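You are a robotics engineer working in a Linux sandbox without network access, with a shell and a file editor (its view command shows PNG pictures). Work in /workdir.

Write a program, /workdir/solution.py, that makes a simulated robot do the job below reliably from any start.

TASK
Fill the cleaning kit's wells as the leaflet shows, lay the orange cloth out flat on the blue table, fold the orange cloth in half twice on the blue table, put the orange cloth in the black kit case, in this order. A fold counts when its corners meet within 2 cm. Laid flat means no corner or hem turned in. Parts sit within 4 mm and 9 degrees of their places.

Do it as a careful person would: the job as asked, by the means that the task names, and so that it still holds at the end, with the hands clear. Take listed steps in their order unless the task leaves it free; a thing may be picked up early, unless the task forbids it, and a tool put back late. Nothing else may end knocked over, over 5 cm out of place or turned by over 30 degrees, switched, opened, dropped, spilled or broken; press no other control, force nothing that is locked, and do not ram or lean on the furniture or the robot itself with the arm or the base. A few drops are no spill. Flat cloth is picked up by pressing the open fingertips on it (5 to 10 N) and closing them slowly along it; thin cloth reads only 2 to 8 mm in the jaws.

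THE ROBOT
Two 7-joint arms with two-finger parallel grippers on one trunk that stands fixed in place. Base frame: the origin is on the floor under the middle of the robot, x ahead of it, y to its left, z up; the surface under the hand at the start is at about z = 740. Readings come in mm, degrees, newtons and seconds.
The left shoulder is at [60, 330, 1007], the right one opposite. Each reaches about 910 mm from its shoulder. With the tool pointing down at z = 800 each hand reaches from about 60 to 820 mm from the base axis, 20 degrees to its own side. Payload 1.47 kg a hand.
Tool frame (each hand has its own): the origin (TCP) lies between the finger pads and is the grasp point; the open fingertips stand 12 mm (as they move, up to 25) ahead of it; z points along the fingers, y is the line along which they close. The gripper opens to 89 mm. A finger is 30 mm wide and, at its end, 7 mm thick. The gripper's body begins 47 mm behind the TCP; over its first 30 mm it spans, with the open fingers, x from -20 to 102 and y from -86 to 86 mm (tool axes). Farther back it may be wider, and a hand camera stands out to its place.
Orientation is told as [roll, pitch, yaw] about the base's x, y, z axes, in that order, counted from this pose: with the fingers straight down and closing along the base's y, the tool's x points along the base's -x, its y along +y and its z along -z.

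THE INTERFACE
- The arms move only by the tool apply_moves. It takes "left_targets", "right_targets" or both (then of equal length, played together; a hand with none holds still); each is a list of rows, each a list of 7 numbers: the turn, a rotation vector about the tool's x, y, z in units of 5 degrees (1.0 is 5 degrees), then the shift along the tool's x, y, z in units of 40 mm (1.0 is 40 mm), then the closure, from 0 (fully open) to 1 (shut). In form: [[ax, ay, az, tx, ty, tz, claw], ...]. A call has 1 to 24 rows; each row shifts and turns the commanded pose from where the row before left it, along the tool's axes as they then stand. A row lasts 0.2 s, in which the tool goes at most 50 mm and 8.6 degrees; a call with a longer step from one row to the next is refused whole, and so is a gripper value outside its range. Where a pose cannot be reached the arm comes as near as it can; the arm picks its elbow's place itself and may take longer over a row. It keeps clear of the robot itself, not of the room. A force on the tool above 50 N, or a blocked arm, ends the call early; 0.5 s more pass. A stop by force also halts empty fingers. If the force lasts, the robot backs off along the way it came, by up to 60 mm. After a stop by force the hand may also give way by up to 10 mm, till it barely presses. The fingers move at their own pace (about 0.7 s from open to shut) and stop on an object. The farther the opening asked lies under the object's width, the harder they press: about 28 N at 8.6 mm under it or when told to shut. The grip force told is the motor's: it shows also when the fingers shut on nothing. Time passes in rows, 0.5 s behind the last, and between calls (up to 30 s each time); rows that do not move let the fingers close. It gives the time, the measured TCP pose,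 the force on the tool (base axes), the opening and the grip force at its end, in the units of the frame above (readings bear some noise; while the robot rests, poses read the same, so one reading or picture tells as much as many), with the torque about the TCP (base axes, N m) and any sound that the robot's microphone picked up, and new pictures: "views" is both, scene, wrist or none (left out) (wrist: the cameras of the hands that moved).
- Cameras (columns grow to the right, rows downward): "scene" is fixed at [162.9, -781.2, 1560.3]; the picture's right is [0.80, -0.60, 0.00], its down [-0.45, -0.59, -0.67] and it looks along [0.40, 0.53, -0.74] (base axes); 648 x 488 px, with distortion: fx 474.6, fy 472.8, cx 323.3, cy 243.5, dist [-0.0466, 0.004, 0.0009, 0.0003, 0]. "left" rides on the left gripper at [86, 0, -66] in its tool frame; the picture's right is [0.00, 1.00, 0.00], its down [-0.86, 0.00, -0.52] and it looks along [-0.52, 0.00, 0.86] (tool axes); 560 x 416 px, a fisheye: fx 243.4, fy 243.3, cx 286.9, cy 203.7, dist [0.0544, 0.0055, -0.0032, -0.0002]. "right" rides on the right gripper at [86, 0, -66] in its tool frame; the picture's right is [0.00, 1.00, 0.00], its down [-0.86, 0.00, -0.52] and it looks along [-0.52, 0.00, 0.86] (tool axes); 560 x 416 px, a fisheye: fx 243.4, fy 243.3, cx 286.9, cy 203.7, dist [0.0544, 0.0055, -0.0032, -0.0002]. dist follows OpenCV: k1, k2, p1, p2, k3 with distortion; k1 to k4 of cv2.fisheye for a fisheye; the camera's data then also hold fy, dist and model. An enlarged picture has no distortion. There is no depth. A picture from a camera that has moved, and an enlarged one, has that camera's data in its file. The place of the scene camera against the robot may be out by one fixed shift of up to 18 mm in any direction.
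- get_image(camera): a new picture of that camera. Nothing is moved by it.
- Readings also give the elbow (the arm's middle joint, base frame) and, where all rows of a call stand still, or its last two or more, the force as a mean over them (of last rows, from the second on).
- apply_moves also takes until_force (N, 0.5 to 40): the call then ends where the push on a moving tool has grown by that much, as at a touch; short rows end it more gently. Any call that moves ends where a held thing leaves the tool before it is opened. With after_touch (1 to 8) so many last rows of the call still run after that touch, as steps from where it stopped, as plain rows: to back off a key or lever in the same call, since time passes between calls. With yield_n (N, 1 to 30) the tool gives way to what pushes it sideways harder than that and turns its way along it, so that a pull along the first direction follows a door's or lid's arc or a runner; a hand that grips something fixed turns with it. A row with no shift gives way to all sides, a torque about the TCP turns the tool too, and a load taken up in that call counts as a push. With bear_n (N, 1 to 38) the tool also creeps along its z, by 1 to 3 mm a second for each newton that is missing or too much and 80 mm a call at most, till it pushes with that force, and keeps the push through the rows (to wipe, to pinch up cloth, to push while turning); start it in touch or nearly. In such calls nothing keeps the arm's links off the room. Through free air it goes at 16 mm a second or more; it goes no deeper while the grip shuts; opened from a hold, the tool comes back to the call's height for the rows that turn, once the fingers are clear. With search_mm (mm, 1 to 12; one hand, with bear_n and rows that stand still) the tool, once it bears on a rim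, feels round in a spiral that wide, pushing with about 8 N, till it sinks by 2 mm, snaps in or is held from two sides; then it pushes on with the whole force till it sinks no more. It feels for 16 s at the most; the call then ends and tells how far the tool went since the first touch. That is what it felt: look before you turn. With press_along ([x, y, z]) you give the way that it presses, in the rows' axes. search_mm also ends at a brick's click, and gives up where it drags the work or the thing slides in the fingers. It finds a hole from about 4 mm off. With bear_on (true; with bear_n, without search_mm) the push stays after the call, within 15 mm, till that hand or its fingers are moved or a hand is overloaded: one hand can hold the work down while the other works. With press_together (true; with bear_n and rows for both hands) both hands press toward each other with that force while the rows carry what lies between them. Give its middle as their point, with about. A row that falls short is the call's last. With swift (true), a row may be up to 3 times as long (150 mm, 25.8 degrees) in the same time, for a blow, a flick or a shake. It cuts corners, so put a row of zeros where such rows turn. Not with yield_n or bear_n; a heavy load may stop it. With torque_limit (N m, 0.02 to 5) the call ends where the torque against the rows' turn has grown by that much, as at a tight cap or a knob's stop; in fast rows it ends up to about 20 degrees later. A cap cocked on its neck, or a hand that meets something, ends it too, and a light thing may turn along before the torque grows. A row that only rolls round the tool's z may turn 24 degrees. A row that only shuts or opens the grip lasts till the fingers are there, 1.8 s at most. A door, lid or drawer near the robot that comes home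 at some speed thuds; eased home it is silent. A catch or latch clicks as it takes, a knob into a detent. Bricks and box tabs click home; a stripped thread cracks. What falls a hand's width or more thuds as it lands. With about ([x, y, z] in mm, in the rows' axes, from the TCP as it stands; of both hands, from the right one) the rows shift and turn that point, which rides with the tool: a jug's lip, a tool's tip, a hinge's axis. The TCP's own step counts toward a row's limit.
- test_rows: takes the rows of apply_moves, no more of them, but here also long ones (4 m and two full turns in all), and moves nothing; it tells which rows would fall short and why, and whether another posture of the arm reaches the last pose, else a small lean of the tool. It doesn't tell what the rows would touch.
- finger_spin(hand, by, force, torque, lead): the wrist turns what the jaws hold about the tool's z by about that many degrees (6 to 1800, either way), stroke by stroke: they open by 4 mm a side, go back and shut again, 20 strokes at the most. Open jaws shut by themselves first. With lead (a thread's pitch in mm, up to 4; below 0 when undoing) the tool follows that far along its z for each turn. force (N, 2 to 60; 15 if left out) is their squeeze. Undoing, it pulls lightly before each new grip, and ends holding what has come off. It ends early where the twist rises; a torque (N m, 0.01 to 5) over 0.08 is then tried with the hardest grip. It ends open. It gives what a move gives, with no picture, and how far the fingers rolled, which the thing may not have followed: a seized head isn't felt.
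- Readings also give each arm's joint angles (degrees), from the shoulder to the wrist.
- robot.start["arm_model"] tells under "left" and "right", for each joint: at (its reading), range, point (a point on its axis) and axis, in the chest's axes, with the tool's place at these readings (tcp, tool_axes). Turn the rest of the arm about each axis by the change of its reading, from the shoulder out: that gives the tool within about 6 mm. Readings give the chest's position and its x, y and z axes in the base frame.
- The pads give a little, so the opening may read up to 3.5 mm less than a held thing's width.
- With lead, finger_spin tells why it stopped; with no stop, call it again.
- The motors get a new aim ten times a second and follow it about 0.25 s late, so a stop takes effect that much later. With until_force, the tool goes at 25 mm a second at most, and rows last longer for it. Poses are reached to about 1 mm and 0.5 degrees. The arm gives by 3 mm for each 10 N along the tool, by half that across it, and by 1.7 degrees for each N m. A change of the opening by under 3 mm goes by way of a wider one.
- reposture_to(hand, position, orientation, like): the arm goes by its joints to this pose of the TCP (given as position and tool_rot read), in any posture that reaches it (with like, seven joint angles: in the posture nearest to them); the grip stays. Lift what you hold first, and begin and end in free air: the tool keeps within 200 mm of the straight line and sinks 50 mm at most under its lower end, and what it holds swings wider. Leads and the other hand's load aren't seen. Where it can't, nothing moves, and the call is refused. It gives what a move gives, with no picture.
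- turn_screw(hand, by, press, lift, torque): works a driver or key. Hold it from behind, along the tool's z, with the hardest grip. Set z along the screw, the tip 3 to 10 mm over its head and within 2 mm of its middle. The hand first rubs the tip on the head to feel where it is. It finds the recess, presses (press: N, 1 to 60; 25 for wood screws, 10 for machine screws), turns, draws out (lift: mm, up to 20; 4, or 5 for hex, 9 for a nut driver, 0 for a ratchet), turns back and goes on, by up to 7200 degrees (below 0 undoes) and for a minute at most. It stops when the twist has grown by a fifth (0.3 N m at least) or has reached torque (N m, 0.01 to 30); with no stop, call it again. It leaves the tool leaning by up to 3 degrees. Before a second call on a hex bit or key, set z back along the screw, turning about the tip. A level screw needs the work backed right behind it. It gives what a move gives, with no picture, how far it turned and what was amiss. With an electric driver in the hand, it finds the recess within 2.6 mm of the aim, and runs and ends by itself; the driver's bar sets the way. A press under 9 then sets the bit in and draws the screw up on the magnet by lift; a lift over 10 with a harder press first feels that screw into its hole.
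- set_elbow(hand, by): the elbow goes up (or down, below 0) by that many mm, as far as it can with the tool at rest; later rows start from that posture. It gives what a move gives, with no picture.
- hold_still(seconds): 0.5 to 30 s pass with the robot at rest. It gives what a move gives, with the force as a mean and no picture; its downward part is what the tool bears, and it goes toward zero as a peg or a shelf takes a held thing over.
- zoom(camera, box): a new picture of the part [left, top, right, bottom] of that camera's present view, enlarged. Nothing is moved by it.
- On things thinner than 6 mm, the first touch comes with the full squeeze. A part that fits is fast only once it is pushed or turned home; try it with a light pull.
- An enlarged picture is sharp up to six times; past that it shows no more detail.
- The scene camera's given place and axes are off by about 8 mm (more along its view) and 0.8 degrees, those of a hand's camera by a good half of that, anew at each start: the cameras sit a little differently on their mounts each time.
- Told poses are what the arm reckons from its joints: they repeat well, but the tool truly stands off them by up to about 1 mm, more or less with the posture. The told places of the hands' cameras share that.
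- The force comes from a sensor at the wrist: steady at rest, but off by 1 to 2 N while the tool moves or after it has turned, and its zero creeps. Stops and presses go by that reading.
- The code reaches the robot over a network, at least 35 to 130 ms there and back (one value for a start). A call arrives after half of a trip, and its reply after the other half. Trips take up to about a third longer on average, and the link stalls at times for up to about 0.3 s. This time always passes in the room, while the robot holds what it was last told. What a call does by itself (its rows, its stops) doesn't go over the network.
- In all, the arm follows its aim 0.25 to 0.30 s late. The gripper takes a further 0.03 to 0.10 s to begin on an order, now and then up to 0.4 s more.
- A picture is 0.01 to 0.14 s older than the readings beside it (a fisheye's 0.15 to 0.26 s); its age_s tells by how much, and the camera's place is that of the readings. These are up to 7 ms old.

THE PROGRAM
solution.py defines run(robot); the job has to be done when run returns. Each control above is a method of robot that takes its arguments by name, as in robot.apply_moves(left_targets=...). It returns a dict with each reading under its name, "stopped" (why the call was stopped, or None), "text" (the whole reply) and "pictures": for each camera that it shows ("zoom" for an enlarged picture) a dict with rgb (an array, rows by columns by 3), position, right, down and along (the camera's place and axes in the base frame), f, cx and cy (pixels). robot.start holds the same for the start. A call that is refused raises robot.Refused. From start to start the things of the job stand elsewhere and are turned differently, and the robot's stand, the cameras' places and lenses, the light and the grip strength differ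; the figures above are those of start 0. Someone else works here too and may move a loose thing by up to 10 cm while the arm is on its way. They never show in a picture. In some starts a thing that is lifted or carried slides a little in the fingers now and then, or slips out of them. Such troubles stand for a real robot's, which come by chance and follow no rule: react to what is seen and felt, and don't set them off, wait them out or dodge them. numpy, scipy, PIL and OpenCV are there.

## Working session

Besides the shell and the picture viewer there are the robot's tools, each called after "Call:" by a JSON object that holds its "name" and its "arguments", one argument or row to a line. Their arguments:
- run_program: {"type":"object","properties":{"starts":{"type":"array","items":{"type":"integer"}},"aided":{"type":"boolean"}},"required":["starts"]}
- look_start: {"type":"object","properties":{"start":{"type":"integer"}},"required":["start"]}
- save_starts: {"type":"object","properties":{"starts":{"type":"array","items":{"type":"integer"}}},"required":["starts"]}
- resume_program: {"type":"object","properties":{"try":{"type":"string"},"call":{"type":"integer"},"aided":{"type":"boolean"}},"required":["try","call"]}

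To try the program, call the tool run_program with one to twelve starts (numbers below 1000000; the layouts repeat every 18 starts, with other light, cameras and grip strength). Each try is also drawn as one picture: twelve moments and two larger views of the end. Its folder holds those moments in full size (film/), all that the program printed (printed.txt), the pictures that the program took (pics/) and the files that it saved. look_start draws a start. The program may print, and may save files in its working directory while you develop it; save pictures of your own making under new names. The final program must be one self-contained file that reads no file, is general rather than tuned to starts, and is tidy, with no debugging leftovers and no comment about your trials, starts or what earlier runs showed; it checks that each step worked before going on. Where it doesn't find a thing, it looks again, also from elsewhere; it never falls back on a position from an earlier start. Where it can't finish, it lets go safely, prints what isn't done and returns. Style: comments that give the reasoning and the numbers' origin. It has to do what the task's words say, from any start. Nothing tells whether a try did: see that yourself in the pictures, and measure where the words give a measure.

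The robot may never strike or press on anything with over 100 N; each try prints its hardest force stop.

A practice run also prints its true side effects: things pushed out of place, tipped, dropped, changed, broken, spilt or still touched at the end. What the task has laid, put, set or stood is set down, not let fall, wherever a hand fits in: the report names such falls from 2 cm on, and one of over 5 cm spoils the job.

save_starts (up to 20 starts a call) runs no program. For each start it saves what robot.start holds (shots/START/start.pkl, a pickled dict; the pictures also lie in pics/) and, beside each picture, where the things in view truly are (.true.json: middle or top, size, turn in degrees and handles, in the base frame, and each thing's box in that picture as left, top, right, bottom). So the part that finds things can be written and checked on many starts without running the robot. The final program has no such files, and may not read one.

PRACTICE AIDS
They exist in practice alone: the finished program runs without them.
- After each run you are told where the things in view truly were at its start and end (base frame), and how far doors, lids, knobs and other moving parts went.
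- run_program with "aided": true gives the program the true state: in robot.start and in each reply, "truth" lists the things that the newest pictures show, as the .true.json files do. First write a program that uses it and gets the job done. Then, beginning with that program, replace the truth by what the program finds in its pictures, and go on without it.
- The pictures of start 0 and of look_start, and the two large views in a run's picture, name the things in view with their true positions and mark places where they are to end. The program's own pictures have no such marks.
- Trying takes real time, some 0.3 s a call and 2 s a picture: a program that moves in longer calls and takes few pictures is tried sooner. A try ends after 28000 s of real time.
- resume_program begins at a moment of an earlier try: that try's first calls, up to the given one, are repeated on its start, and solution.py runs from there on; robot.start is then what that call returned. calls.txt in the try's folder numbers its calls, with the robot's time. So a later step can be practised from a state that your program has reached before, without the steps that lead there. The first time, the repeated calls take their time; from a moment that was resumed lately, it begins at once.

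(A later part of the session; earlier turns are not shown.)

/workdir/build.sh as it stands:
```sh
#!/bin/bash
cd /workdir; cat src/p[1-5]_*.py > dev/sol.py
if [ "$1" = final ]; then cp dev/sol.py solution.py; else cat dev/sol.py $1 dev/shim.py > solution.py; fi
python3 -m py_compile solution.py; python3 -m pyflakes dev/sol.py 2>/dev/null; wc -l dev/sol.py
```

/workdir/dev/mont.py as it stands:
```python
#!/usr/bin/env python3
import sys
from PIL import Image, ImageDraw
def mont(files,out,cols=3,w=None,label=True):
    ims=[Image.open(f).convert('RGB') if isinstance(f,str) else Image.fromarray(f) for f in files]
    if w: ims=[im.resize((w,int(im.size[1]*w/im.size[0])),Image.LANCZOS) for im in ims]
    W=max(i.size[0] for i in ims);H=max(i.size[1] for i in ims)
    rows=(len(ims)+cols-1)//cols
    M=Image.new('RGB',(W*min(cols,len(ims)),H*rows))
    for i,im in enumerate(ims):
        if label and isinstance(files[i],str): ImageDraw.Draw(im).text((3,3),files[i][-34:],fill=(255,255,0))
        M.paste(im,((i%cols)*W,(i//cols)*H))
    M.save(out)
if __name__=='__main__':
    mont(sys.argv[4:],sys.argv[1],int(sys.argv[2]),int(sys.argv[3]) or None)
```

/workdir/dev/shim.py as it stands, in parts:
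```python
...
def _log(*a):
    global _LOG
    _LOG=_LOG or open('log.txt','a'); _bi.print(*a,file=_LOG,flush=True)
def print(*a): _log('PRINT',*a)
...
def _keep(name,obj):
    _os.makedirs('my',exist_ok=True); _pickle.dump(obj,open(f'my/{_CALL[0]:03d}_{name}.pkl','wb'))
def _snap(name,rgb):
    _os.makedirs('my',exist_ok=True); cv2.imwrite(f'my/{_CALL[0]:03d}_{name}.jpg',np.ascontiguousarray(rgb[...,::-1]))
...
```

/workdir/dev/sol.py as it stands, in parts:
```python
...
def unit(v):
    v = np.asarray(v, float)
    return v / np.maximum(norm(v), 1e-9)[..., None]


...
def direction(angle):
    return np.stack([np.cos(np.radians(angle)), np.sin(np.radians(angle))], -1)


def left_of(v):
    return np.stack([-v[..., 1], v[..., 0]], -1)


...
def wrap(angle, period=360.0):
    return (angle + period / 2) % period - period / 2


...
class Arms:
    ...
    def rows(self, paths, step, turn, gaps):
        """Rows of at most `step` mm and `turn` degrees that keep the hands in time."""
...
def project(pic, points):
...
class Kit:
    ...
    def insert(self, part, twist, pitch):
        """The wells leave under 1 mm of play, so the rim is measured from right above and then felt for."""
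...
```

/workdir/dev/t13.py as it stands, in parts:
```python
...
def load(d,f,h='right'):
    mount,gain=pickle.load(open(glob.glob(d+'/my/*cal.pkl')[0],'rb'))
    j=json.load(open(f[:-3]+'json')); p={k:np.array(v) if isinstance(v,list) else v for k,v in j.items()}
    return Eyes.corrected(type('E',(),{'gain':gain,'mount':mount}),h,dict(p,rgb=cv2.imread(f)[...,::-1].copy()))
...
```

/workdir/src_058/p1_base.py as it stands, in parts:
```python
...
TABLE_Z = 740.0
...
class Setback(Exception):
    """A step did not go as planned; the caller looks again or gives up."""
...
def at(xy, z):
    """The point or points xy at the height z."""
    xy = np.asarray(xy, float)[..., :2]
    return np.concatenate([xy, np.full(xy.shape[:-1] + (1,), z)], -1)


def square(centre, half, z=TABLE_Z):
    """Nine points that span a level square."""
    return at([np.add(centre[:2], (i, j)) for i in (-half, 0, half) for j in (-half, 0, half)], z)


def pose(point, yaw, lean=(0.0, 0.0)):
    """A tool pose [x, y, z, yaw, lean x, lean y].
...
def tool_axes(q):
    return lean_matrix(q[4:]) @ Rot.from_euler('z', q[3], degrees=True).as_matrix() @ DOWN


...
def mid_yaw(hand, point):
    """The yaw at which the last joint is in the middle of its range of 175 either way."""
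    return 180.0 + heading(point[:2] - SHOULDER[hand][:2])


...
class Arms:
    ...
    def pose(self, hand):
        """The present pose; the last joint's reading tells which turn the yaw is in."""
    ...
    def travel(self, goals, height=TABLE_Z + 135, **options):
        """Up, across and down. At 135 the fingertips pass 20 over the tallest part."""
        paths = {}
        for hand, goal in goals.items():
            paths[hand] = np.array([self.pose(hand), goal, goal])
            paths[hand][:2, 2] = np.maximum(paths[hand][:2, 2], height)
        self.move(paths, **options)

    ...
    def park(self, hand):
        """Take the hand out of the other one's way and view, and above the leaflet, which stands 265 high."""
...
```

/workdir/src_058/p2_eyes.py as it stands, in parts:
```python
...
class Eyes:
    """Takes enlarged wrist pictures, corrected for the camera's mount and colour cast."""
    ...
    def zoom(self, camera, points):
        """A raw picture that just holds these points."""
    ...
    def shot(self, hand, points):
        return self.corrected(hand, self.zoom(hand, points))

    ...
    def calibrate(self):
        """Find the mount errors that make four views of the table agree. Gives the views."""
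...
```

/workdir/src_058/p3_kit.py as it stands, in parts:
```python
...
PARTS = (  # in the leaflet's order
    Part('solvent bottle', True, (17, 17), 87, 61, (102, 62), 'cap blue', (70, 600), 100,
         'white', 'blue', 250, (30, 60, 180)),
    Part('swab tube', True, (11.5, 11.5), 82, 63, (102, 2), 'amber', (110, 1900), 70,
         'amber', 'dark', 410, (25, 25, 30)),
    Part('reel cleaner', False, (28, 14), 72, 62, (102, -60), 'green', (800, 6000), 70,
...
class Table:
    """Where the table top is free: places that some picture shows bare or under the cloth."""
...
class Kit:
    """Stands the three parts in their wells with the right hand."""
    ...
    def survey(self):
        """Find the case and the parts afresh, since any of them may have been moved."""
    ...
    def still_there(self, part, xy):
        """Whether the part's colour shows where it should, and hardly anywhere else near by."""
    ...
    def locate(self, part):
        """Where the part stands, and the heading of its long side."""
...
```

View /workdir/pics/a.png

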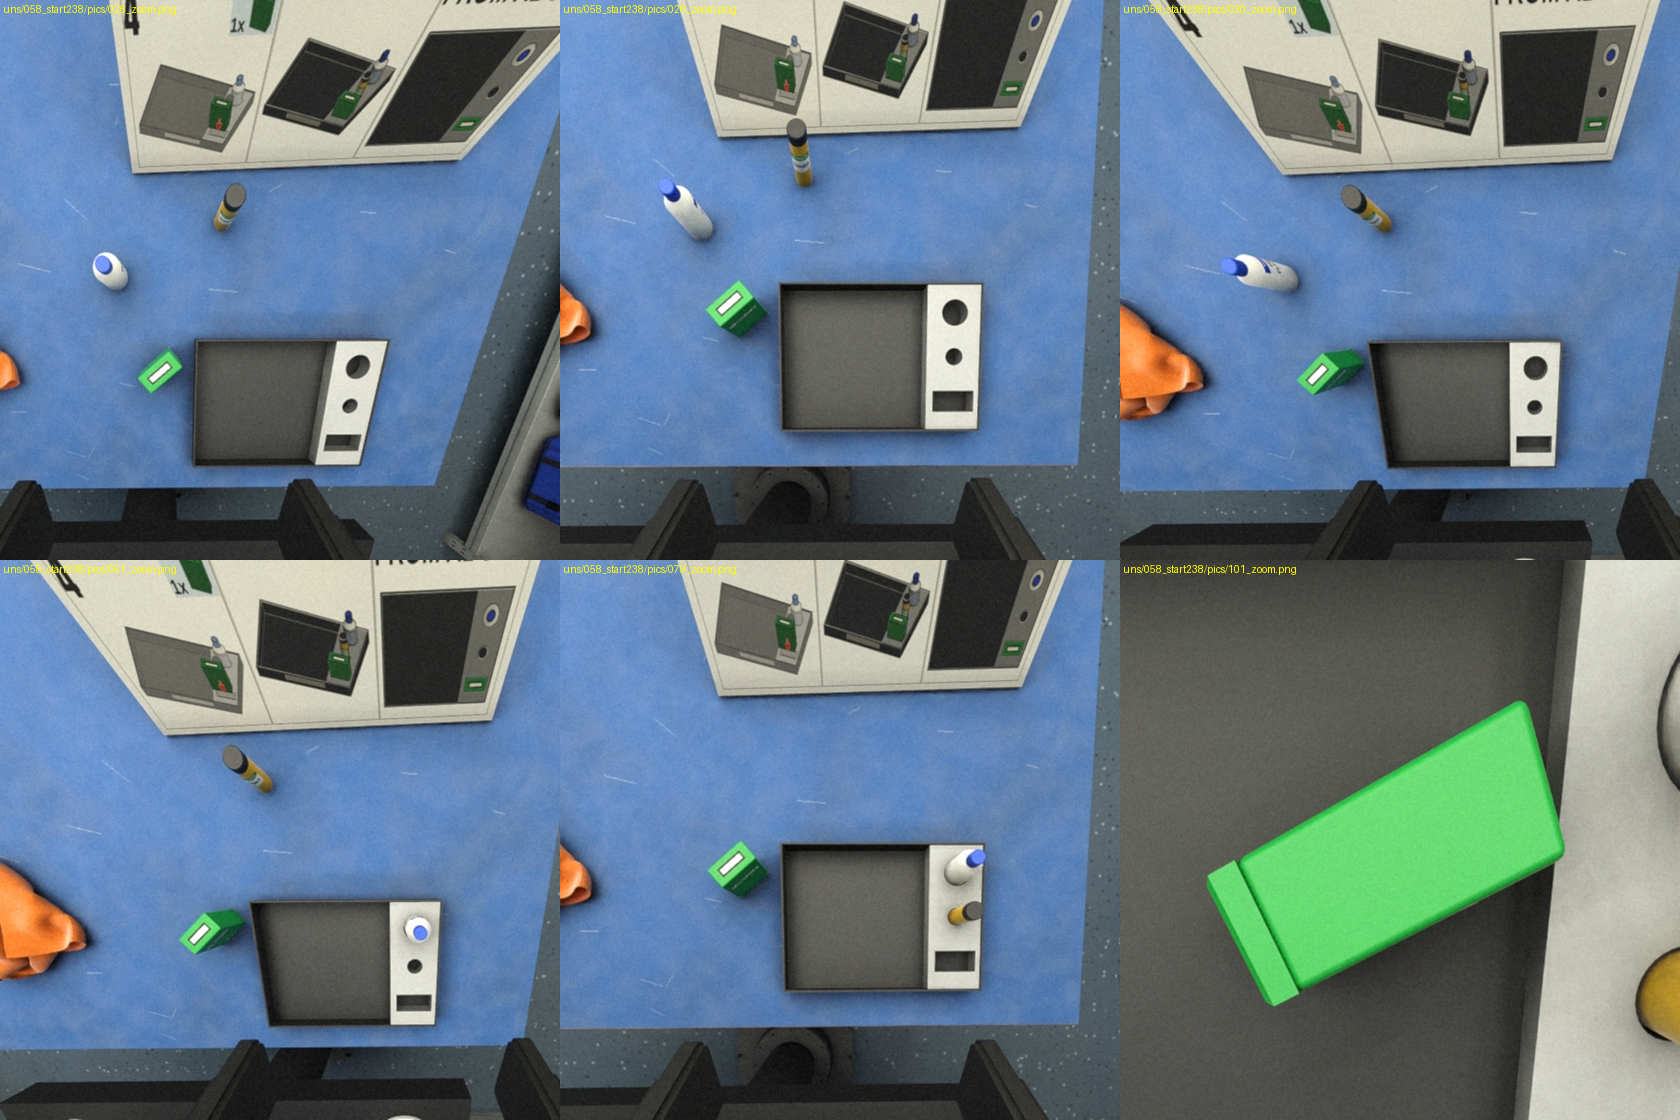

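```bash
cd /workdir; ls runs | head -8; for d in runs/001* runs/002*; do echo $d; ls $d $d/pics | tr '\n' ' '; echo; done | cut -c1-900
```

```text
002_start1
003_start1
004_start1
005_start1
005_start3
005_start6
006_start0
006_start13
runs/001*

runs/002_start1
runs/002_start1: calls.txt film film.png pics printed.txt solution.py  runs/002_start1/pics: 000_left.json 000_left.png 000_right.json 000_right.png 000_scene.json 000_scene.png 001_zoom.json 001_zoom.png 002_zoom.json 002_zoom.png 003_zoom.json 003_zoom.png 004_left.json 004_left.png 006_left.json 006_left.png 006_scene.json 006_scene.png ls: cannot access 'runs/001*': No such file or directory
ls: cannot access 'runs/001*/pics': No such file or directory
```

```bash
cd /workdir; cat > dev/e10.py <<'E'


def do_job(arms, to_do):
    eyes = Eyes(arms)
    pics = eyes.calibrate()
    arms.park('left')
    t=_TRUTH.get('leaflet'); _log('LEAF',t)
    c=np.array(t['centre']) if t else np.array([783.,-254,873])
    for dy,dz in ((0,-50),(130,-50),(-130,-50),(0,60),(130,60),(-130,60)):
        p=c+[dz*0.7,dy,dz]
        q=pose(p+[-190,0,110],180,(65,0))
        q[:3]-=tool_axes(q)@eyes.lens['right']['position']
        q[2]=max(q[2],900)
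        arms.travel({'right':q},height=950)
        pic=eyes.zoom('right',np.array([p+[0.7*z,y,z] for y in(-75,75) for z in (-62,62)]))
        _snap('leaf',pic['rgb'])
E
./build.sh dev/e10.py
```

```text
1612 dev/sol.py
```

Call:
{"name": "run_program", "arguments": {
  "starts": [8],
  "aided": true
}}

```text
start 8: the program ran to its end; ended at 52 s after 33 calls; force stops 0; side effects: none; picture: runs/059_start8/film.png
truly, at the start (base frame, mm): solvent bottle middle [619.0, -145.0, 784.0], turned -22.0 degrees; swab tube middle [497.0, 12.0, 781.0], turned 122.0 degrees; reel cleaner middle [627.0, -321.0, 776.0], turned -85.0 degrees; orange cloth middle [477.0, 284.0, 760.0], its own corners [[394.0, 337.0, 751.0], [457.0, 282.0, 741.0], [451.0, 176.0, 742.0], [566.0, 378.0, 741.0]], 30% lying open; blue table top [580.0, 50.0, 740.0], turned -90.0 degrees; black kit case top [390.0, -204.0, 744.0], turned -90.0 degrees; black kit case middle [390.0, -240.0, 755.0], turned -90.0 degrees; leaflet middle [783.0, -254.0, 873.0], turned -94.0 degrees
truly, at the end (base frame, mm): solvent bottle middle [619.0, -145.0, 784.0], turned -22.0 degrees; swab tube middle [497.0, 12.0, 781.0], turned 122.0 degrees; reel cleaner middle [627.0, -321.0, 776.0], turned -85.0 degrees; orange cloth middle [477.0, 284.0, 760.0], its own corners [[394.0, 337.0, 751.0], [457.0, 282.0, 741.0], [451.0, 176.0, 742.0], [566.0, 378.0, 741.0]], 30% lying open; blue table top [580.0, 50.0, 740.0], turned -90.0 degrees; black kit case top [390.0, -204.0, 744.0], turned -90.0 degrees; black kit case middle [390.0, -240.0, 755.0], turned -90.0 degrees; leaflet middle [783.0, -254.0, 873.0], turned -94.0 degrees
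```

```bash
cd /workdir; cp final_058.py solution.py; ls runs/059_start8/my; python3 dev/mont.py pics/a.png 3 600 runs/059_start8/my/*leaf.jpg
```

```text
018_cal.pkl
021_leaf.jpg
023_leaf.jpg
025_leaf.jpg
027_leaf.jpg
029_leaf.jpg
031_leaf.jpg
```

View /workdir/pics/a.png

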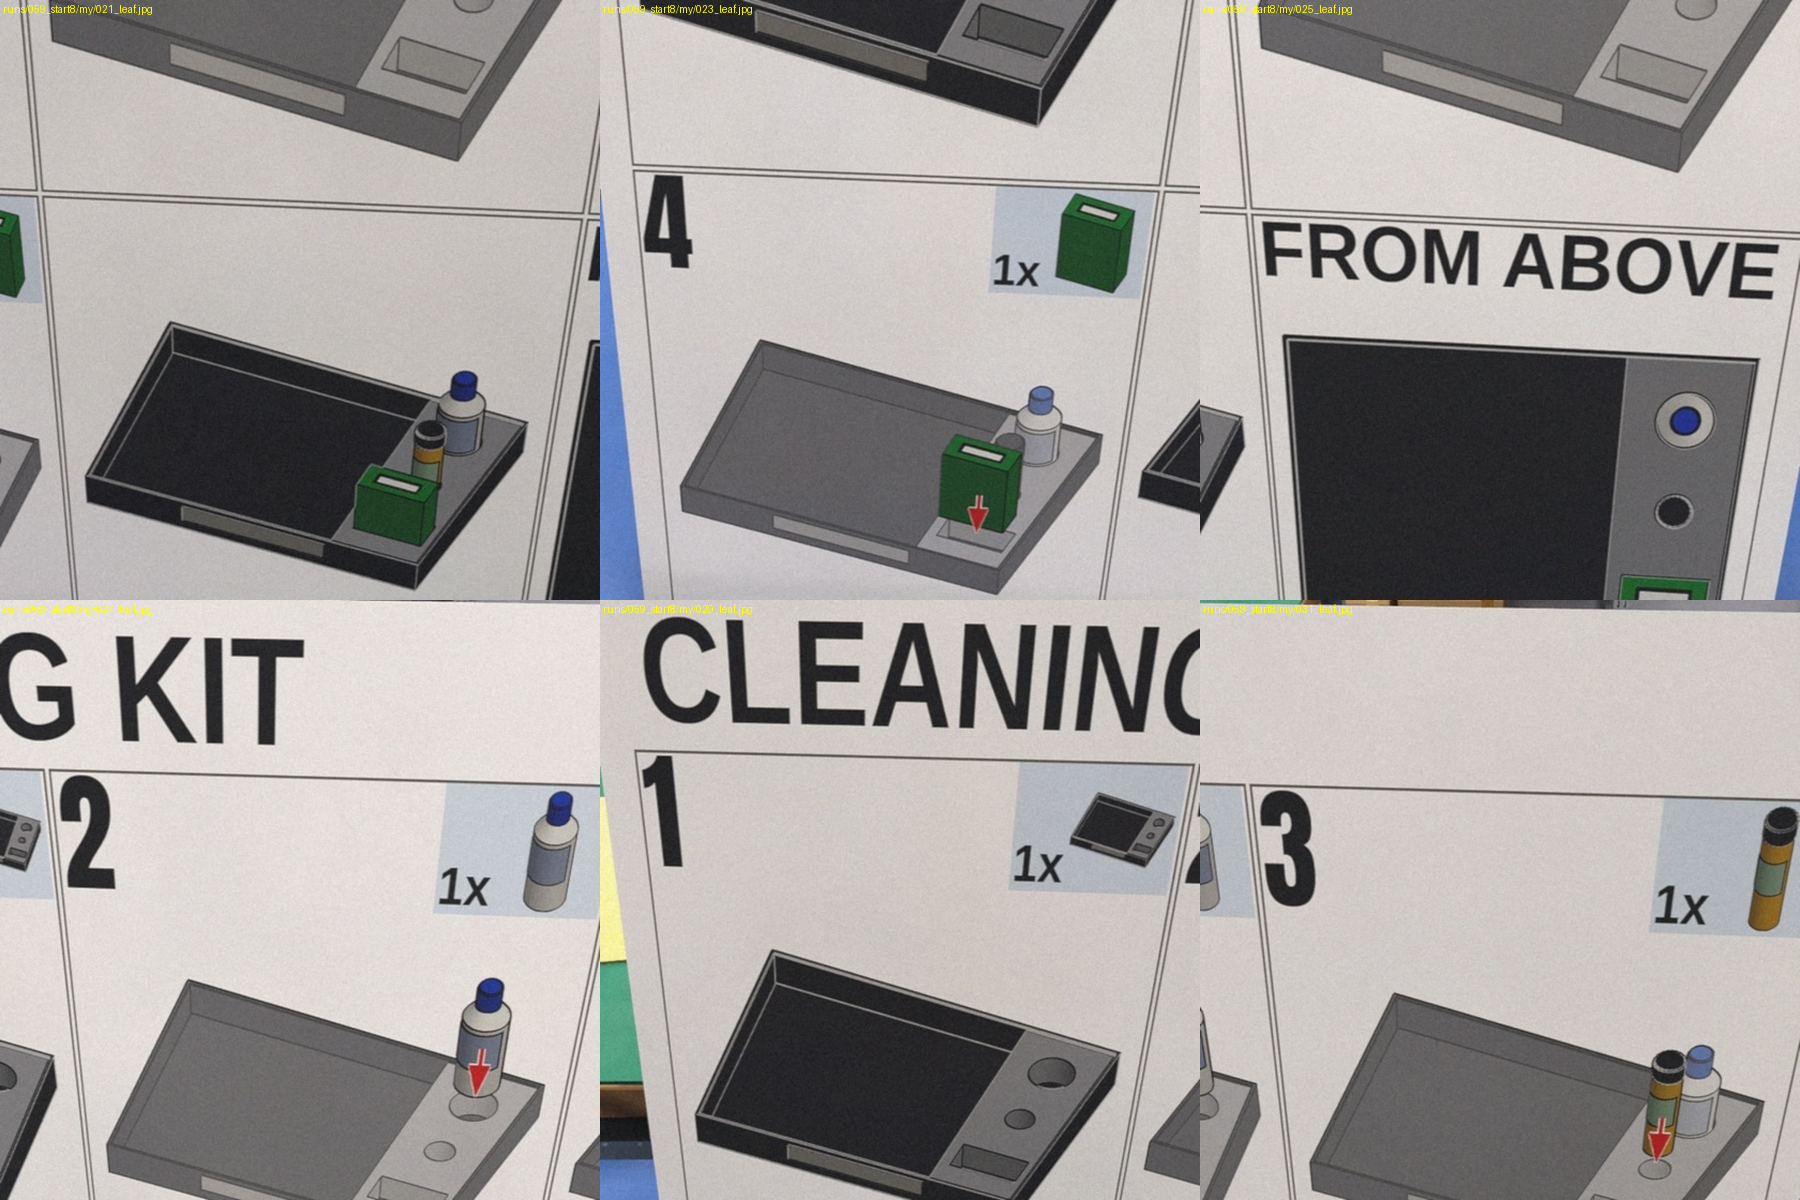

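```bash
cd /workdir; cat > dev/e10.py <<'E'


def do_job(arms, to_do):
    eyes = Eyes(arms)
    pics = eyes.calibrate()
    table = Table(pics['left'] + pics['right'])
    kit = Kit(arms, eyes, table)
    arms.park('left'); hand='right'
    for part in PARTS:
      for _ in range(2):
        kit.survey()
        try:
            xy,ls=kit.locate(part); out=[]
            for turn in (-120,0,120):
                yaw=mid_yaw(hand,xy)+turn
                arms.travel({hand: pose(at(xy, TABLE_Z + part.height + 38), yaw)})
                out.append((yaw,eyes.shot(hand, np.vstack([square(xy, 32, TABLE_Z+z) for z in (0,part.height)]))))
            if not kit.still_there(part,xy): raise Setback('moved')
            _keep('label',(part.name,xy,ls,out,_TRUTH.get(part.name))); break
        except Setback as s: print(s)
E
./build.sh dev/e10.py
```

```text
1612 dev/sol.py
```

Call:
{"name": "run_program", "arguments": {
  "starts": [0,2,4,5,6,7,11,12,13,15,16,17],
  "aided": true
}}

```text
start 0: the program ran to its end; ended at 109 s after 67 calls; force stops 0; side effects: none; picture: runs/060_start0/film.png
truly, at the start (base frame, mm): solvent bottle middle [653.0, -310.0, 784.0], turned 165.0 degrees; swab tube middle [674.0, -152.0, 781.0], turned 86.0 degrees; reel cleaner middle [671.0, -207.0, 776.0], turned -148.0 degrees; orange cloth middle [622.0, 219.0, 757.0], its own corners [[572.0, 295.0, 746.0], [615.0, 216.0, 741.0], [558.0, 186.0, 757.0], [682.0, 321.0, 741.0]], 26% lying open; blue table top [680.0, 50.0, 740.0], turned -90.0 degrees; black kit case top [490.0, -204.0, 744.0], turned -90.0 degrees; black kit case middle [490.0, -240.0, 755.0], turned -90.0 degrees
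truly, at the end (base frame, mm): solvent bottle middle [653.0, -310.0, 784.0], turned 165.0 degrees; swab tube middle [674.0, -152.0, 781.0], turned 86.0 degrees; reel cleaner middle [671.0, -207.0, 776.0], turned -148.0 degrees; orange cloth middle [622.0, 219.0, 757.0], its own corners [[572.0, 295.0, 746.0], [615.0, 216.0, 741.0], [558.0, 186.0, 757.0], [682.0, 321.0, 741.0]], 26% lying open; blue table top [680.0, 50.0, 740.0], turned -90.0 degrees; black kit case top [490.0, -204.0, 744.0], turned -90.0 degrees; black kit case middle [490.0, -240.0, 755.0], turned -90.0 degrees

start 2: the program ran to its end; ended at 107 s after 68 calls; force stops 0; side effects: none; picture: runs/060_start2/film.png
truly, at the start (base frame, mm): solvent bottle middle [680.0, -24.0, 784.0], turned 11.0 degrees; swab tube middle [710.0, -333.0, 781.0], turned -45.0 degrees; reel cleaner middle [627.0, -67.0, 776.0], turned 90.0 degrees; orange cloth middle [570.0, 229.0, 762.0], its own corners [[528.0, 309.0, 748.0], [550.0, 232.0, 742.0], [522.0, 230.0, 758.0], [668.0, 296.0, 741.0]], 24% lying open; blue table top [680.0, 100.0, 740.0], turned -90.0 degrees; black kit case top [490.0, -154.0, 744.0], turned -90.0 degrees; black kit case middle [490.0, -190.0, 755.0], turned -90.0 degrees; leaflet middle [875.0, -181.0, 873.0], turned -91.0 degrees
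truly, at the end (base frame, mm): solvent bottle middle [680.0, -24.0, 784.0], turned 11.0 degrees; swab tube middle [710.0, -333.0, 781.0], turned -45.0 degrees; reel cleaner middle [627.0, -67.0, 776.0], turned 90.0 degrees; orange cloth middle [570.0, 229.0, 762.0], its own corners [[528.0, 309.0, 748.0], [550.0, 232.0, 742.0], [522.0, 230.0, 758.0], [668.0, 296.0, 741.0]], 24% lying open; blue table top [680.0, 100.0, 740.0], turned -90.0 degrees; black kit case top [490.0, -154.0, 744.0], turned -90.0 degrees; black kit case middle [490.0, -190.0, 755.0], turned -90.0 degrees

start 4: the program ran to its end; ended at 116 s after 69 calls; force stops 0; side effects: none; picture: runs/060_start4/film.png
truly, at the start (base frame, mm): solvent bottle middle [627.0, 14.0, 784.0], turned 64.0 degrees; swab tube middle [694.0, -134.0, 781.0], turned -88.0 degrees; reel cleaner middle [501.0, -49.0, 776.0], turned -50.0 degrees; orange cloth middle [490.0, 271.0, 760.0], its own corners [[418.0, 324.0, 754.0], [483.0, 266.0, 741.0], [466.0, 242.0, 796.0], [532.0, 374.0, 741.0]], 28% lying open; blue table top [630.0, 50.0, 740.0], turned -90.0 degrees; black kit case top [440.0, -204.0, 744.0], turned -90.0 degrees
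truly, at the end (base frame, mm): solvent bottle middle [627.0, 14.0, 784.0], turned 64.0 degrees; swab tube middle [694.0, -134.0, 781.0], turned -88.0 degrees; reel cleaner middle [501.0, -49.0, 776.0], turned -50.0 degrees; orange cloth middle [490.0, 271.0, 760.0], its own corners [[418.0, 324.0, 754.0], [483.0, 266.0, 741.0], [466.0, 242.0, 796.0], [532.0, 374.0, 741.0]], 28% lying open; blue table top [630.0, 50.0, 740.0], turned -90.0 degrees; black kit case top [440.0, -204.0, 744.0], turned -90.0 degrees; black kit case middle [440.0, -240.0, 755.0], turned -90.0 degrees

start 5: the program ran to its end; ended at 113 s after 68 calls; force stops 0; side effects: none; picture: runs/060_start5/film.png
truly, at the start (base frame, mm): solvent bottle middle [693.0, -269.0, 784.0], turned -67.0 degrees; swab tube middle [524.0, -36.0, 781.0], turned 71.0 degrees; reel cleaner middle [626.0, -447.0, 776.0], turned 17.0 degrees; orange cloth middle [603.0, 328.0, 761.0], its own corners [[553.0, 406.0, 751.0], [573.0, 321.0, 742.0], [526.0, 288.0, 741.0], [687.0, 381.0, 741.0]], 22% lying open; blue table top [680.0, 50.0, 740.0], turned -90.0 degrees; black kit case top [490.0, -204.0, 744.0], turned -90.0 degrees
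truly, at the end (base frame, mm): solvent bottle middle [693.0, -269.0, 784.0], turned -67.0 degrees; swab tube middle [524.0, -36.0, 781.0], turned 71.0 degrees; reel cleaner middle [626.0, -447.0, 776.0], turned 17.0 degrees; orange cloth middle [603.0, 328.0, 761.0], its own corners [[553.0, 406.0, 751.0], [573.0, 321.0, 742.0], [526.0, 288.0, 741.0], [687.0, 381.0, 741.0]], 22% lying open; blue table top [680.0, 50.0, 740.0], turned -90.0 degrees; black kit case top [490.0, -204.0, 744.0], turned -90.0 degrees; black kit case middle [490.0, -240.0, 755.0], turned -90.0 degrees

start 6: the program ran to its end; ended at 117 s after 67 calls; force stops 0; side effects: none; picture: runs/060_start6/film.png
truly, at the start (base frame, mm): solvent bottle middle [772.0, -178.0, 784.0], turned -80.0 degrees; swab tube middle [632.0, -241.0, 781.0], turned -50.0 degrees; reel cleaner middle [650.0, -147.0, 776.0], turned -125.0 degrees; orange cloth middle [637.0, 254.0, 761.0], its own corners [[560.0, 306.0, 745.0], [633.0, 255.0, 741.0], [591.0, 197.0, 751.0], [675.0, 352.0, 741.0]], 26% lying open; blue table top [680.0, 50.0, 740.0], turned -90.0 degrees; black kit case top [490.0, -204.0, 744.0], turned -90.0 degrees
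truly, at the end (base frame, mm): solvent bottle middle [772.0, -178.0, 784.0], turned -80.0 degrees; swab tube middle [632.0, -241.0, 781.0], turned -50.0 degrees; reel cleaner middle [650.0, -147.0, 776.0], turned -125.0 degrees; orange cloth middle [637.0, 254.0, 761.0], its own corners [[560.0, 306.0, 745.0], [633.0, 255.0, 741.0], [591.0, 197.0, 751.0], [675.0, 352.0, 741.0]], 26% lying open; blue table top [680.0, 50.0, 740.0], turned -90.0 degrees; black kit case top [490.0, -204.0, 744.0], turned -90.0 degrees; black kit case middle [490.0, -240.0, 755.0], turned -90.0 degrees

start 7: the program ran to its end; ended at 127 s after 85 calls; force stops 0; side effects: none; picture: runs/060_start7/film.png
truly, at the start (base frame, mm): solvent bottle middle [596.0, -453.0, 784.0], turned -128.0 degrees; swab tube middle [600.0, -164.0, 781.0], turned -80.0 degrees; reel cleaner middle [660.0, -323.0, 776.0], turned -153.0 degrees; orange cloth middle [560.0, 223.0, 760.0], its own corners [[465.0, 248.0, 745.0], [535.0, 204.0, 743.0], [538.0, 180.0, 763.0], [597.0, 333.0, 741.0]], 28% lying open; blue table top [630.0, 0.0, 740.0], turned -90.0 degrees; black kit case top [440.0, -254.0, 744.0], turned -90.0 degrees; black kit case middle [440.0, -290.0, 755.0], turned -90.0 degrees; leaflet middle [827.0, -327.0, 873.0], turned -97.0 degrees
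truly, at the end (base frame, mm): solvent bottle middle [596.0, -453.0, 784.0], turned -128.0 degrees; swab tube middle [600.0, -164.0, 781.0], turned -80.0 degrees; reel cleaner middle [660.0, -323.0, 776.0], turned -153.0 degrees; orange cloth middle [560.0, 223.0, 760.0], its own corners [[465.0, 248.0, 745.0], [535.0, 204.0, 743.0], [538.0, 180.0, 763.0], [597.0, 333.0, 741.0]], 28% lying open; blue table top [630.0, 0.0, 740.0], turned -90.0 degrees; black kit case top [440.0, -254.0, 744.0], turned -90.0 degrees; black kit case middle [440.0, -290.0, 755.0], turned -90.0 degrees

start 11: the program ran to its end; ended at 123 s after 69 calls; force stops 0; side effects: none; picture: runs/060_start11/film.png
truly, at the start (base frame, mm): solvent bottle middle [543.0, 54.0, 784.0], turned -87.0 degrees; swab tube middle [616.0, 94.0, 781.0], turned -34.0 degrees; reel cleaner middle [638.0, -83.0, 776.0], turned -155.0 degrees; orange cloth middle [465.0, 390.0, 759.0], its own corners [[398.0, 460.0, 741.0], [461.0, 399.0, 741.0], [403.0, 354.0, 751.0], [546.0, 485.0, 741.0]], 26% lying open; blue table top [580.0, 150.0, 740.0], turned -90.0 degrees; black kit case top [407.0, -246.0, 744.0], turned 1.0 degrees; black kit case middle [444.0, -245.0, 755.0], turned 1.0 degrees
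truly, at the end (base frame, mm): solvent bottle middle [543.0, 54.0, 784.0], turned -87.0 degrees; swab tube middle [616.0, 94.0, 781.0], turned -34.0 degrees; reel cleaner middle [638.0, -83.0, 776.0], turned -155.0 degrees; orange cloth middle [465.0, 390.0, 759.0], its own corners [[398.0, 460.0, 741.0], [461.0, 399.0, 741.0], [403.0, 354.0, 751.0], [546.0, 485.0, 741.0]], 26% lying open; blue table top [580.0, 150.0, 740.0], turned -90.0 degrees; black kit case top [407.0, -246.0, 744.0], turned 1.0 degrees; black kit case middle [444.0, -245.0, 755.0], turned 1.0 degrees

start 12: the program ran to its end; ended at 115 s after 67 calls; force stops 0; side effects: none; picture: runs/060_start12/film.png
truly, at the start (base frame, mm): solvent bottle middle [794.0, -396.0, 784.0], turned -179.0 degrees; swab tube middle [676.0, -80.0, 781.0], turned 154.0 degrees; reel cleaner middle [739.0, -269.0, 776.0], turned -77.0 degrees; orange cloth middle [608.0, 244.0, 763.0], its own corners [[561.0, 323.0, 760.0], [554.0, 251.0, 743.0], [529.0, 212.0, 741.0], [677.0, 309.0, 741.0]], 21% lying open; blue table top [730.0, 50.0, 740.0], turned -90.0 degrees; black kit case top [540.0, -204.0, 744.0], turned -90.0 degrees
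truly, at the end (base frame, mm): solvent bottle middle [794.0, -396.0, 784.0], turned -179.0 degrees; swab tube middle [676.0, -80.0, 781.0], turned 154.0 degrees; reel cleaner middle [739.0, -269.0, 776.0], turned -77.0 degrees; orange cloth middle [608.0, 244.0, 763.0], its own corners [[561.0, 323.0, 760.0], [554.0, 251.0, 743.0], [529.0, 212.0, 741.0], [677.0, 309.0, 741.0]], 21% lying open; blue table top [730.0, 50.0, 740.0], turned -90.0 degrees; black kit case top [540.0, -204.0, 744.0], turned -90.0 degrees; black kit case middle [540.0, -240.0, 755.0], turned -90.0 degrees

start 13: the program ran to its end; ended at 120 s after 68 calls; force stops 0; side effects: none; picture: runs/060_start13/film.png
truly, at the start (base frame, mm): solvent bottle middle [734.0, -360.0, 784.0], turned -19.0 degrees; swab tube middle [709.0, -275.0, 781.0], turned -146.0 degrees; reel cleaner middle [648.0, -148.0, 776.0], turned -14.0 degrees; orange cloth middle [532.0, 209.0, 759.0], its own corners [[461.0, 274.0, 749.0], [522.0, 207.0, 743.0], [490.0, 161.0, 756.0], [592.0, 310.0, 741.0]], 27% lying open; blue table top [680.0, 0.0, 740.0], turned -90.0 degrees; black kit case top [490.0, -254.0, 744.0], turned -90.0 degrees
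truly, at the end (base frame, mm): solvent bottle middle [734.0, -360.0, 784.0], turned -19.0 degrees; swab tube middle [709.0, -275.0, 781.0], turned -146.0 degrees; reel cleaner middle [648.0, -148.0, 776.0], turned -14.0 degrees; orange cloth middle [532.0, 209.0, 759.0], its own corners [[461.0, 274.0, 749.0], [522.0, 207.0, 743.0], [490.0, 161.0, 756.0], [592.0, 310.0, 741.0]], 27% lying open; blue table top [680.0, 0.0, 740.0], turned -90.0 degrees; black kit case top [490.0, -254.0, 744.0], turned -90.0 degrees; black kit case middle [490.0, -290.0, 755.0], turned -90.0 degrees

start 15: the program ran to its end; ended at 110 s after 69 calls; force stops 0; side effects: none; picture: runs/060_start15/film.png
truly, at the start (base frame, mm): solvent bottle middle [651.0, -373.0, 784.0], turned -66.0 degrees; swab tube middle [660.0, -215.0, 781.0], turned 159.0 degrees; reel cleaner middle [512.0, -27.0, 776.0], turned 172.0 degrees; orange cloth middle [497.0, 243.0, 765.0], its own corners [[446.0, 314.0, 750.0], [461.0, 257.0, 741.0], [423.0, 211.0, 742.0], [597.0, 302.0, 741.0]], 22% lying open; blue table top [630.0, 50.0, 740.0], turned -90.0 degrees; black kit case top [440.0, -204.0, 744.0], turned -90.0 degrees
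truly, at the end (base frame, mm): solvent bottle middle [651.0, -373.0, 784.0], turned -66.0 degrees; swab tube middle [660.0, -215.0, 781.0], turned 159.0 degrees; reel cleaner middle [512.0, -27.0, 776.0], turned 172.0 degrees; orange cloth middle [497.0, 243.0, 765.0], its own corners [[446.0, 314.0, 750.0], [461.0, 257.0, 741.0], [423.0, 211.0, 742.0], [597.0, 302.0, 741.0]], 22% lying open; blue table top [630.0, 50.0, 740.0], turned -90.0 degrees; black kit case top [440.0, -204.0, 744.0], turned -90.0 degrees; black kit case middle [440.0, -240.0, 755.0], turned -90.0 degrees

start 16: the program ran to its end; ended at 111 s after 68 calls; force stops 0; side effects: none; picture: runs/060_start16/film.png
truly, at the start (base frame, mm): solvent bottle middle [683.0, -159.0, 784.0], turned 16.0 degrees; swab tube middle [627.0, -227.0, 781.0], turned 78.0 degrees; reel cleaner middle [620.0, -50.0, 776.0], turned 174.0 degrees; orange cloth middle [487.0, 211.0, 762.0], its own corners [[408.0, 274.0, 751.0], [480.0, 207.0, 741.0], [445.0, 175.0, 771.0], [528.0, 314.0, 741.0]], 27% lying open; blue table top [630.0, 0.0, 740.0], turned -90.0 degrees; black kit case top [440.0, -254.0, 744.0], turned -90.0 degrees; black kit case middle [440.0, -290.0, 755.0], turned -90.0 degrees; leaflet middle [850.0, -186.0, 873.0], turned -93.0 degrees
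truly, at the end (base frame, mm): solvent bottle middle [683.0, -159.0, 784.0], turned 16.0 degrees; swab tube middle [627.0, -227.0, 781.0], turned 78.0 degrees; reel cleaner middle [620.0, -50.0, 776.0], turned 174.0 degrees; orange cloth middle [487.0, 211.0, 762.0], its own corners [[408.0, 274.0, 751.0], [480.0, 207.0, 741.0], [445.0, 175.0, 771.0], [528.0, 314.0, 741.0]], 27% lying open; blue table top [630.0, 0.0, 740.0], turned -90.0 degrees; black kit case top [440.0, -254.0, 744.0], turned -90.0 degrees; black kit case middle [440.0, -290.0, 755.0], turned -90.0 degrees

start 17: the program ran to its end; ended at 113 s after 67 calls; force stops 0; side effects: none; picture: runs/060_start17/film.png
truly, at the start (base frame, mm): solvent bottle middle [636.0, -43.0, 784.0], turned 52.0 degrees; swab tube middle [583.0, -204.0, 781.0], turned 61.0 degrees; reel cleaner middle [641.0, -145.0, 776.0], turned -114.0 degrees; orange cloth middle [522.0, 184.0, 758.0], its own corners [[458.0, 257.0, 741.0], [483.0, 198.0, 741.0], [522.0, 52.0, 741.0], [607.0, 278.0, 741.0]], 34% lying open; blue table top [630.0, 0.0, 740.0], turned -90.0 degrees; black kit case top [440.0, -254.0, 744.0], turned -90.0 degrees; black kit case middle [440.0, -290.0, 755.0], turned -90.0 degrees; leaflet middle [791.0, -152.0, 873.0], turned -94.0 degrees
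truly, at the end (base frame, mm): solvent bottle middle [636.0, -43.0, 784.0], turned 52.0 degrees; swab tube middle [583.0, -204.0, 781.0], turned 61.0 degrees; reel cleaner middle [641.0, -145.0, 776.0], turned -114.0 degrees; orange cloth middle [522.0, 184.0, 758.0], its own corners [[458.0, 257.0, 741.0], [483.0, 198.0, 741.0], [522.0, 52.0, 741.0], [607.0, 278.0, 741.0]], 34% lying open; blue table top [630.0, 0.0, 740.0], turned -90.0 degrees; black kit case top [440.0, -254.0, 744.0], turned -90.0 degrees; black kit case middle [440.0, -290.0, 755.0], turned -90.0 degrees
```

```bash
cd /workdir; cp final_058.py solution.py; grep -h "PRINT\|CRASH" runs/060_*/log.txt; ls runs/060_*/my/*label.pkl | wc -l; cat > dev/t21.py <<'E'
import sys,pickle,glob; sys.path.insert(0,'dev')
from sol import *
P={p.name:p for p in PARTS}; rows={n:[] for n in P}
for f in sorted(glob.glob('runs/060_*/my/*label.pkl')):
    n,xy,ls,out,t=pickle.load(open(f,'rb'))
    if len(rows[n])<6: rows[n].append(np.hstack([cv2.resize(p['rgb'],(150,200),interpolation=cv2.INTER_AREA) for y,p in out]))
cv2.imwrite('pics/a.png',np.hstack([np.vstack(r) for r in rows.values()])[...,::-1])
E
python3 dev/t21.py
```

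```text
PRINT not done: filling the kit's wells; laying the cloth flat; folding the cloth; putting the cloth in the case
PRINT not done: filling the kit's wells; laying the cloth flat; folding the cloth; putting the cloth in the case
PRINT not done: filling the kit's wells; laying the cloth flat; folding the cloth; putting the cloth in the case
PRINT not done: filling the kit's wells; laying the cloth flat; folding the cloth; putting the cloth in the case
PRINT not done: filling the kit's wells; laying the cloth flat; folding the cloth; putting the cloth in the case
PRINT not done: filling the kit's wells; laying the cloth flat; folding the cloth; putting the cloth in the case
PRINT not done: filling the kit's wells; laying the cloth flat; folding the cloth; putting the cloth in the case
PRINT not done: filling the kit's wells; laying the cloth flat; folding the cloth; putting the cloth in the case
PRINT not done: filling the kit's wells; laying the cloth flat; folding the cloth; putting the cloth in the case
PRINT not done: filling the kit's wells; laying the cloth flat; folding the cloth; putting the cloth in the case
PRINT not done: filling the kit's wells; laying the cloth flat; folding the cloth; putting the cloth in the case
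PRINT not done: filling the kit's wells; laying the cloth flat; folding the cloth; putting the cloth in the case
36
```

View /workdir/pics/a.png

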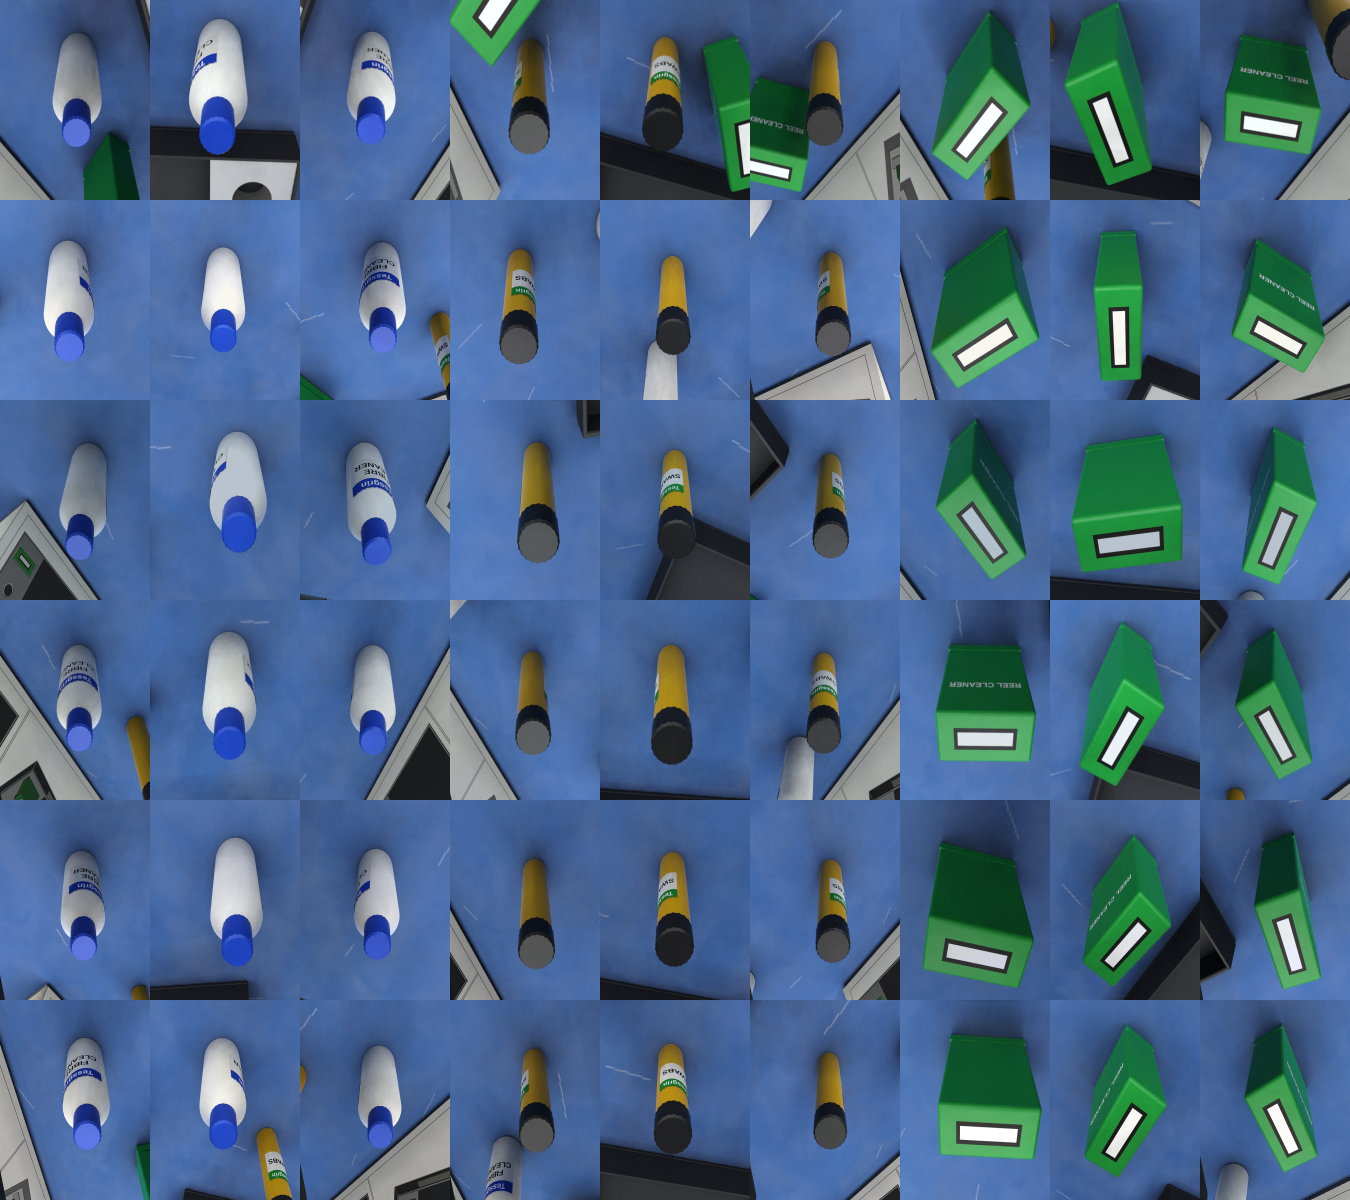

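```bash
cd /workdir; cat > dev/t21.py <<'E'
import sys,pickle,glob; sys.path.insert(0,'dev')
from sol import *
P={p.name:p for p in PARTS}; rows={n:[] for n in P}
for f in sorted(glob.glob('runs/060_*/my/*label.pkl')):
    n,xy,ls,out,t=pickle.load(open(f,'rb')); part=P[n]
    if part.round: N=direction(t['yaw']-90+np.arange(-180,180,0.9)); R=xy+N*part.half[0]
    else:
        a=ls+wrap(t['yaw']-ls)//1*0+(180 if abs(wrap(t['yaw']-ls))>90 else 0); u=np.linspace(-32,32,200)
        N=np.repeat([direction(a-90),direction(a+90)],200,0); R=xy+14*N+np.tile(u,2)[:,None]*left_of(N)
    zs=np.arange(75,10,-0.7); best=np.argmax([np.sum(N*unit(p['position'][:2]-R),1) for y,p in out],0)
    im=np.zeros((len(zs),400,3),np.uint8)
    for i,(y,p) in enumerate(out):
        px=project(p,np.array([at(R,740+z) for z in zs])).astype(np.float32); im[:,best==i]=cv2.remap(p['rgb'],px,None,1)[:,best==i]
    im[:5,200]=(255,0,0)
    for z in (20,30,40,50,60,70): im[int((75-z)/0.7),:6]=(255,0,0)
    rows[n].append(im)
cv2.imwrite('pics/a.png',np.hstack([np.vstack(r) for r in rows.values()])[...,::-1])
E
python3 dev/t21.py
```

```text
(no output)
```

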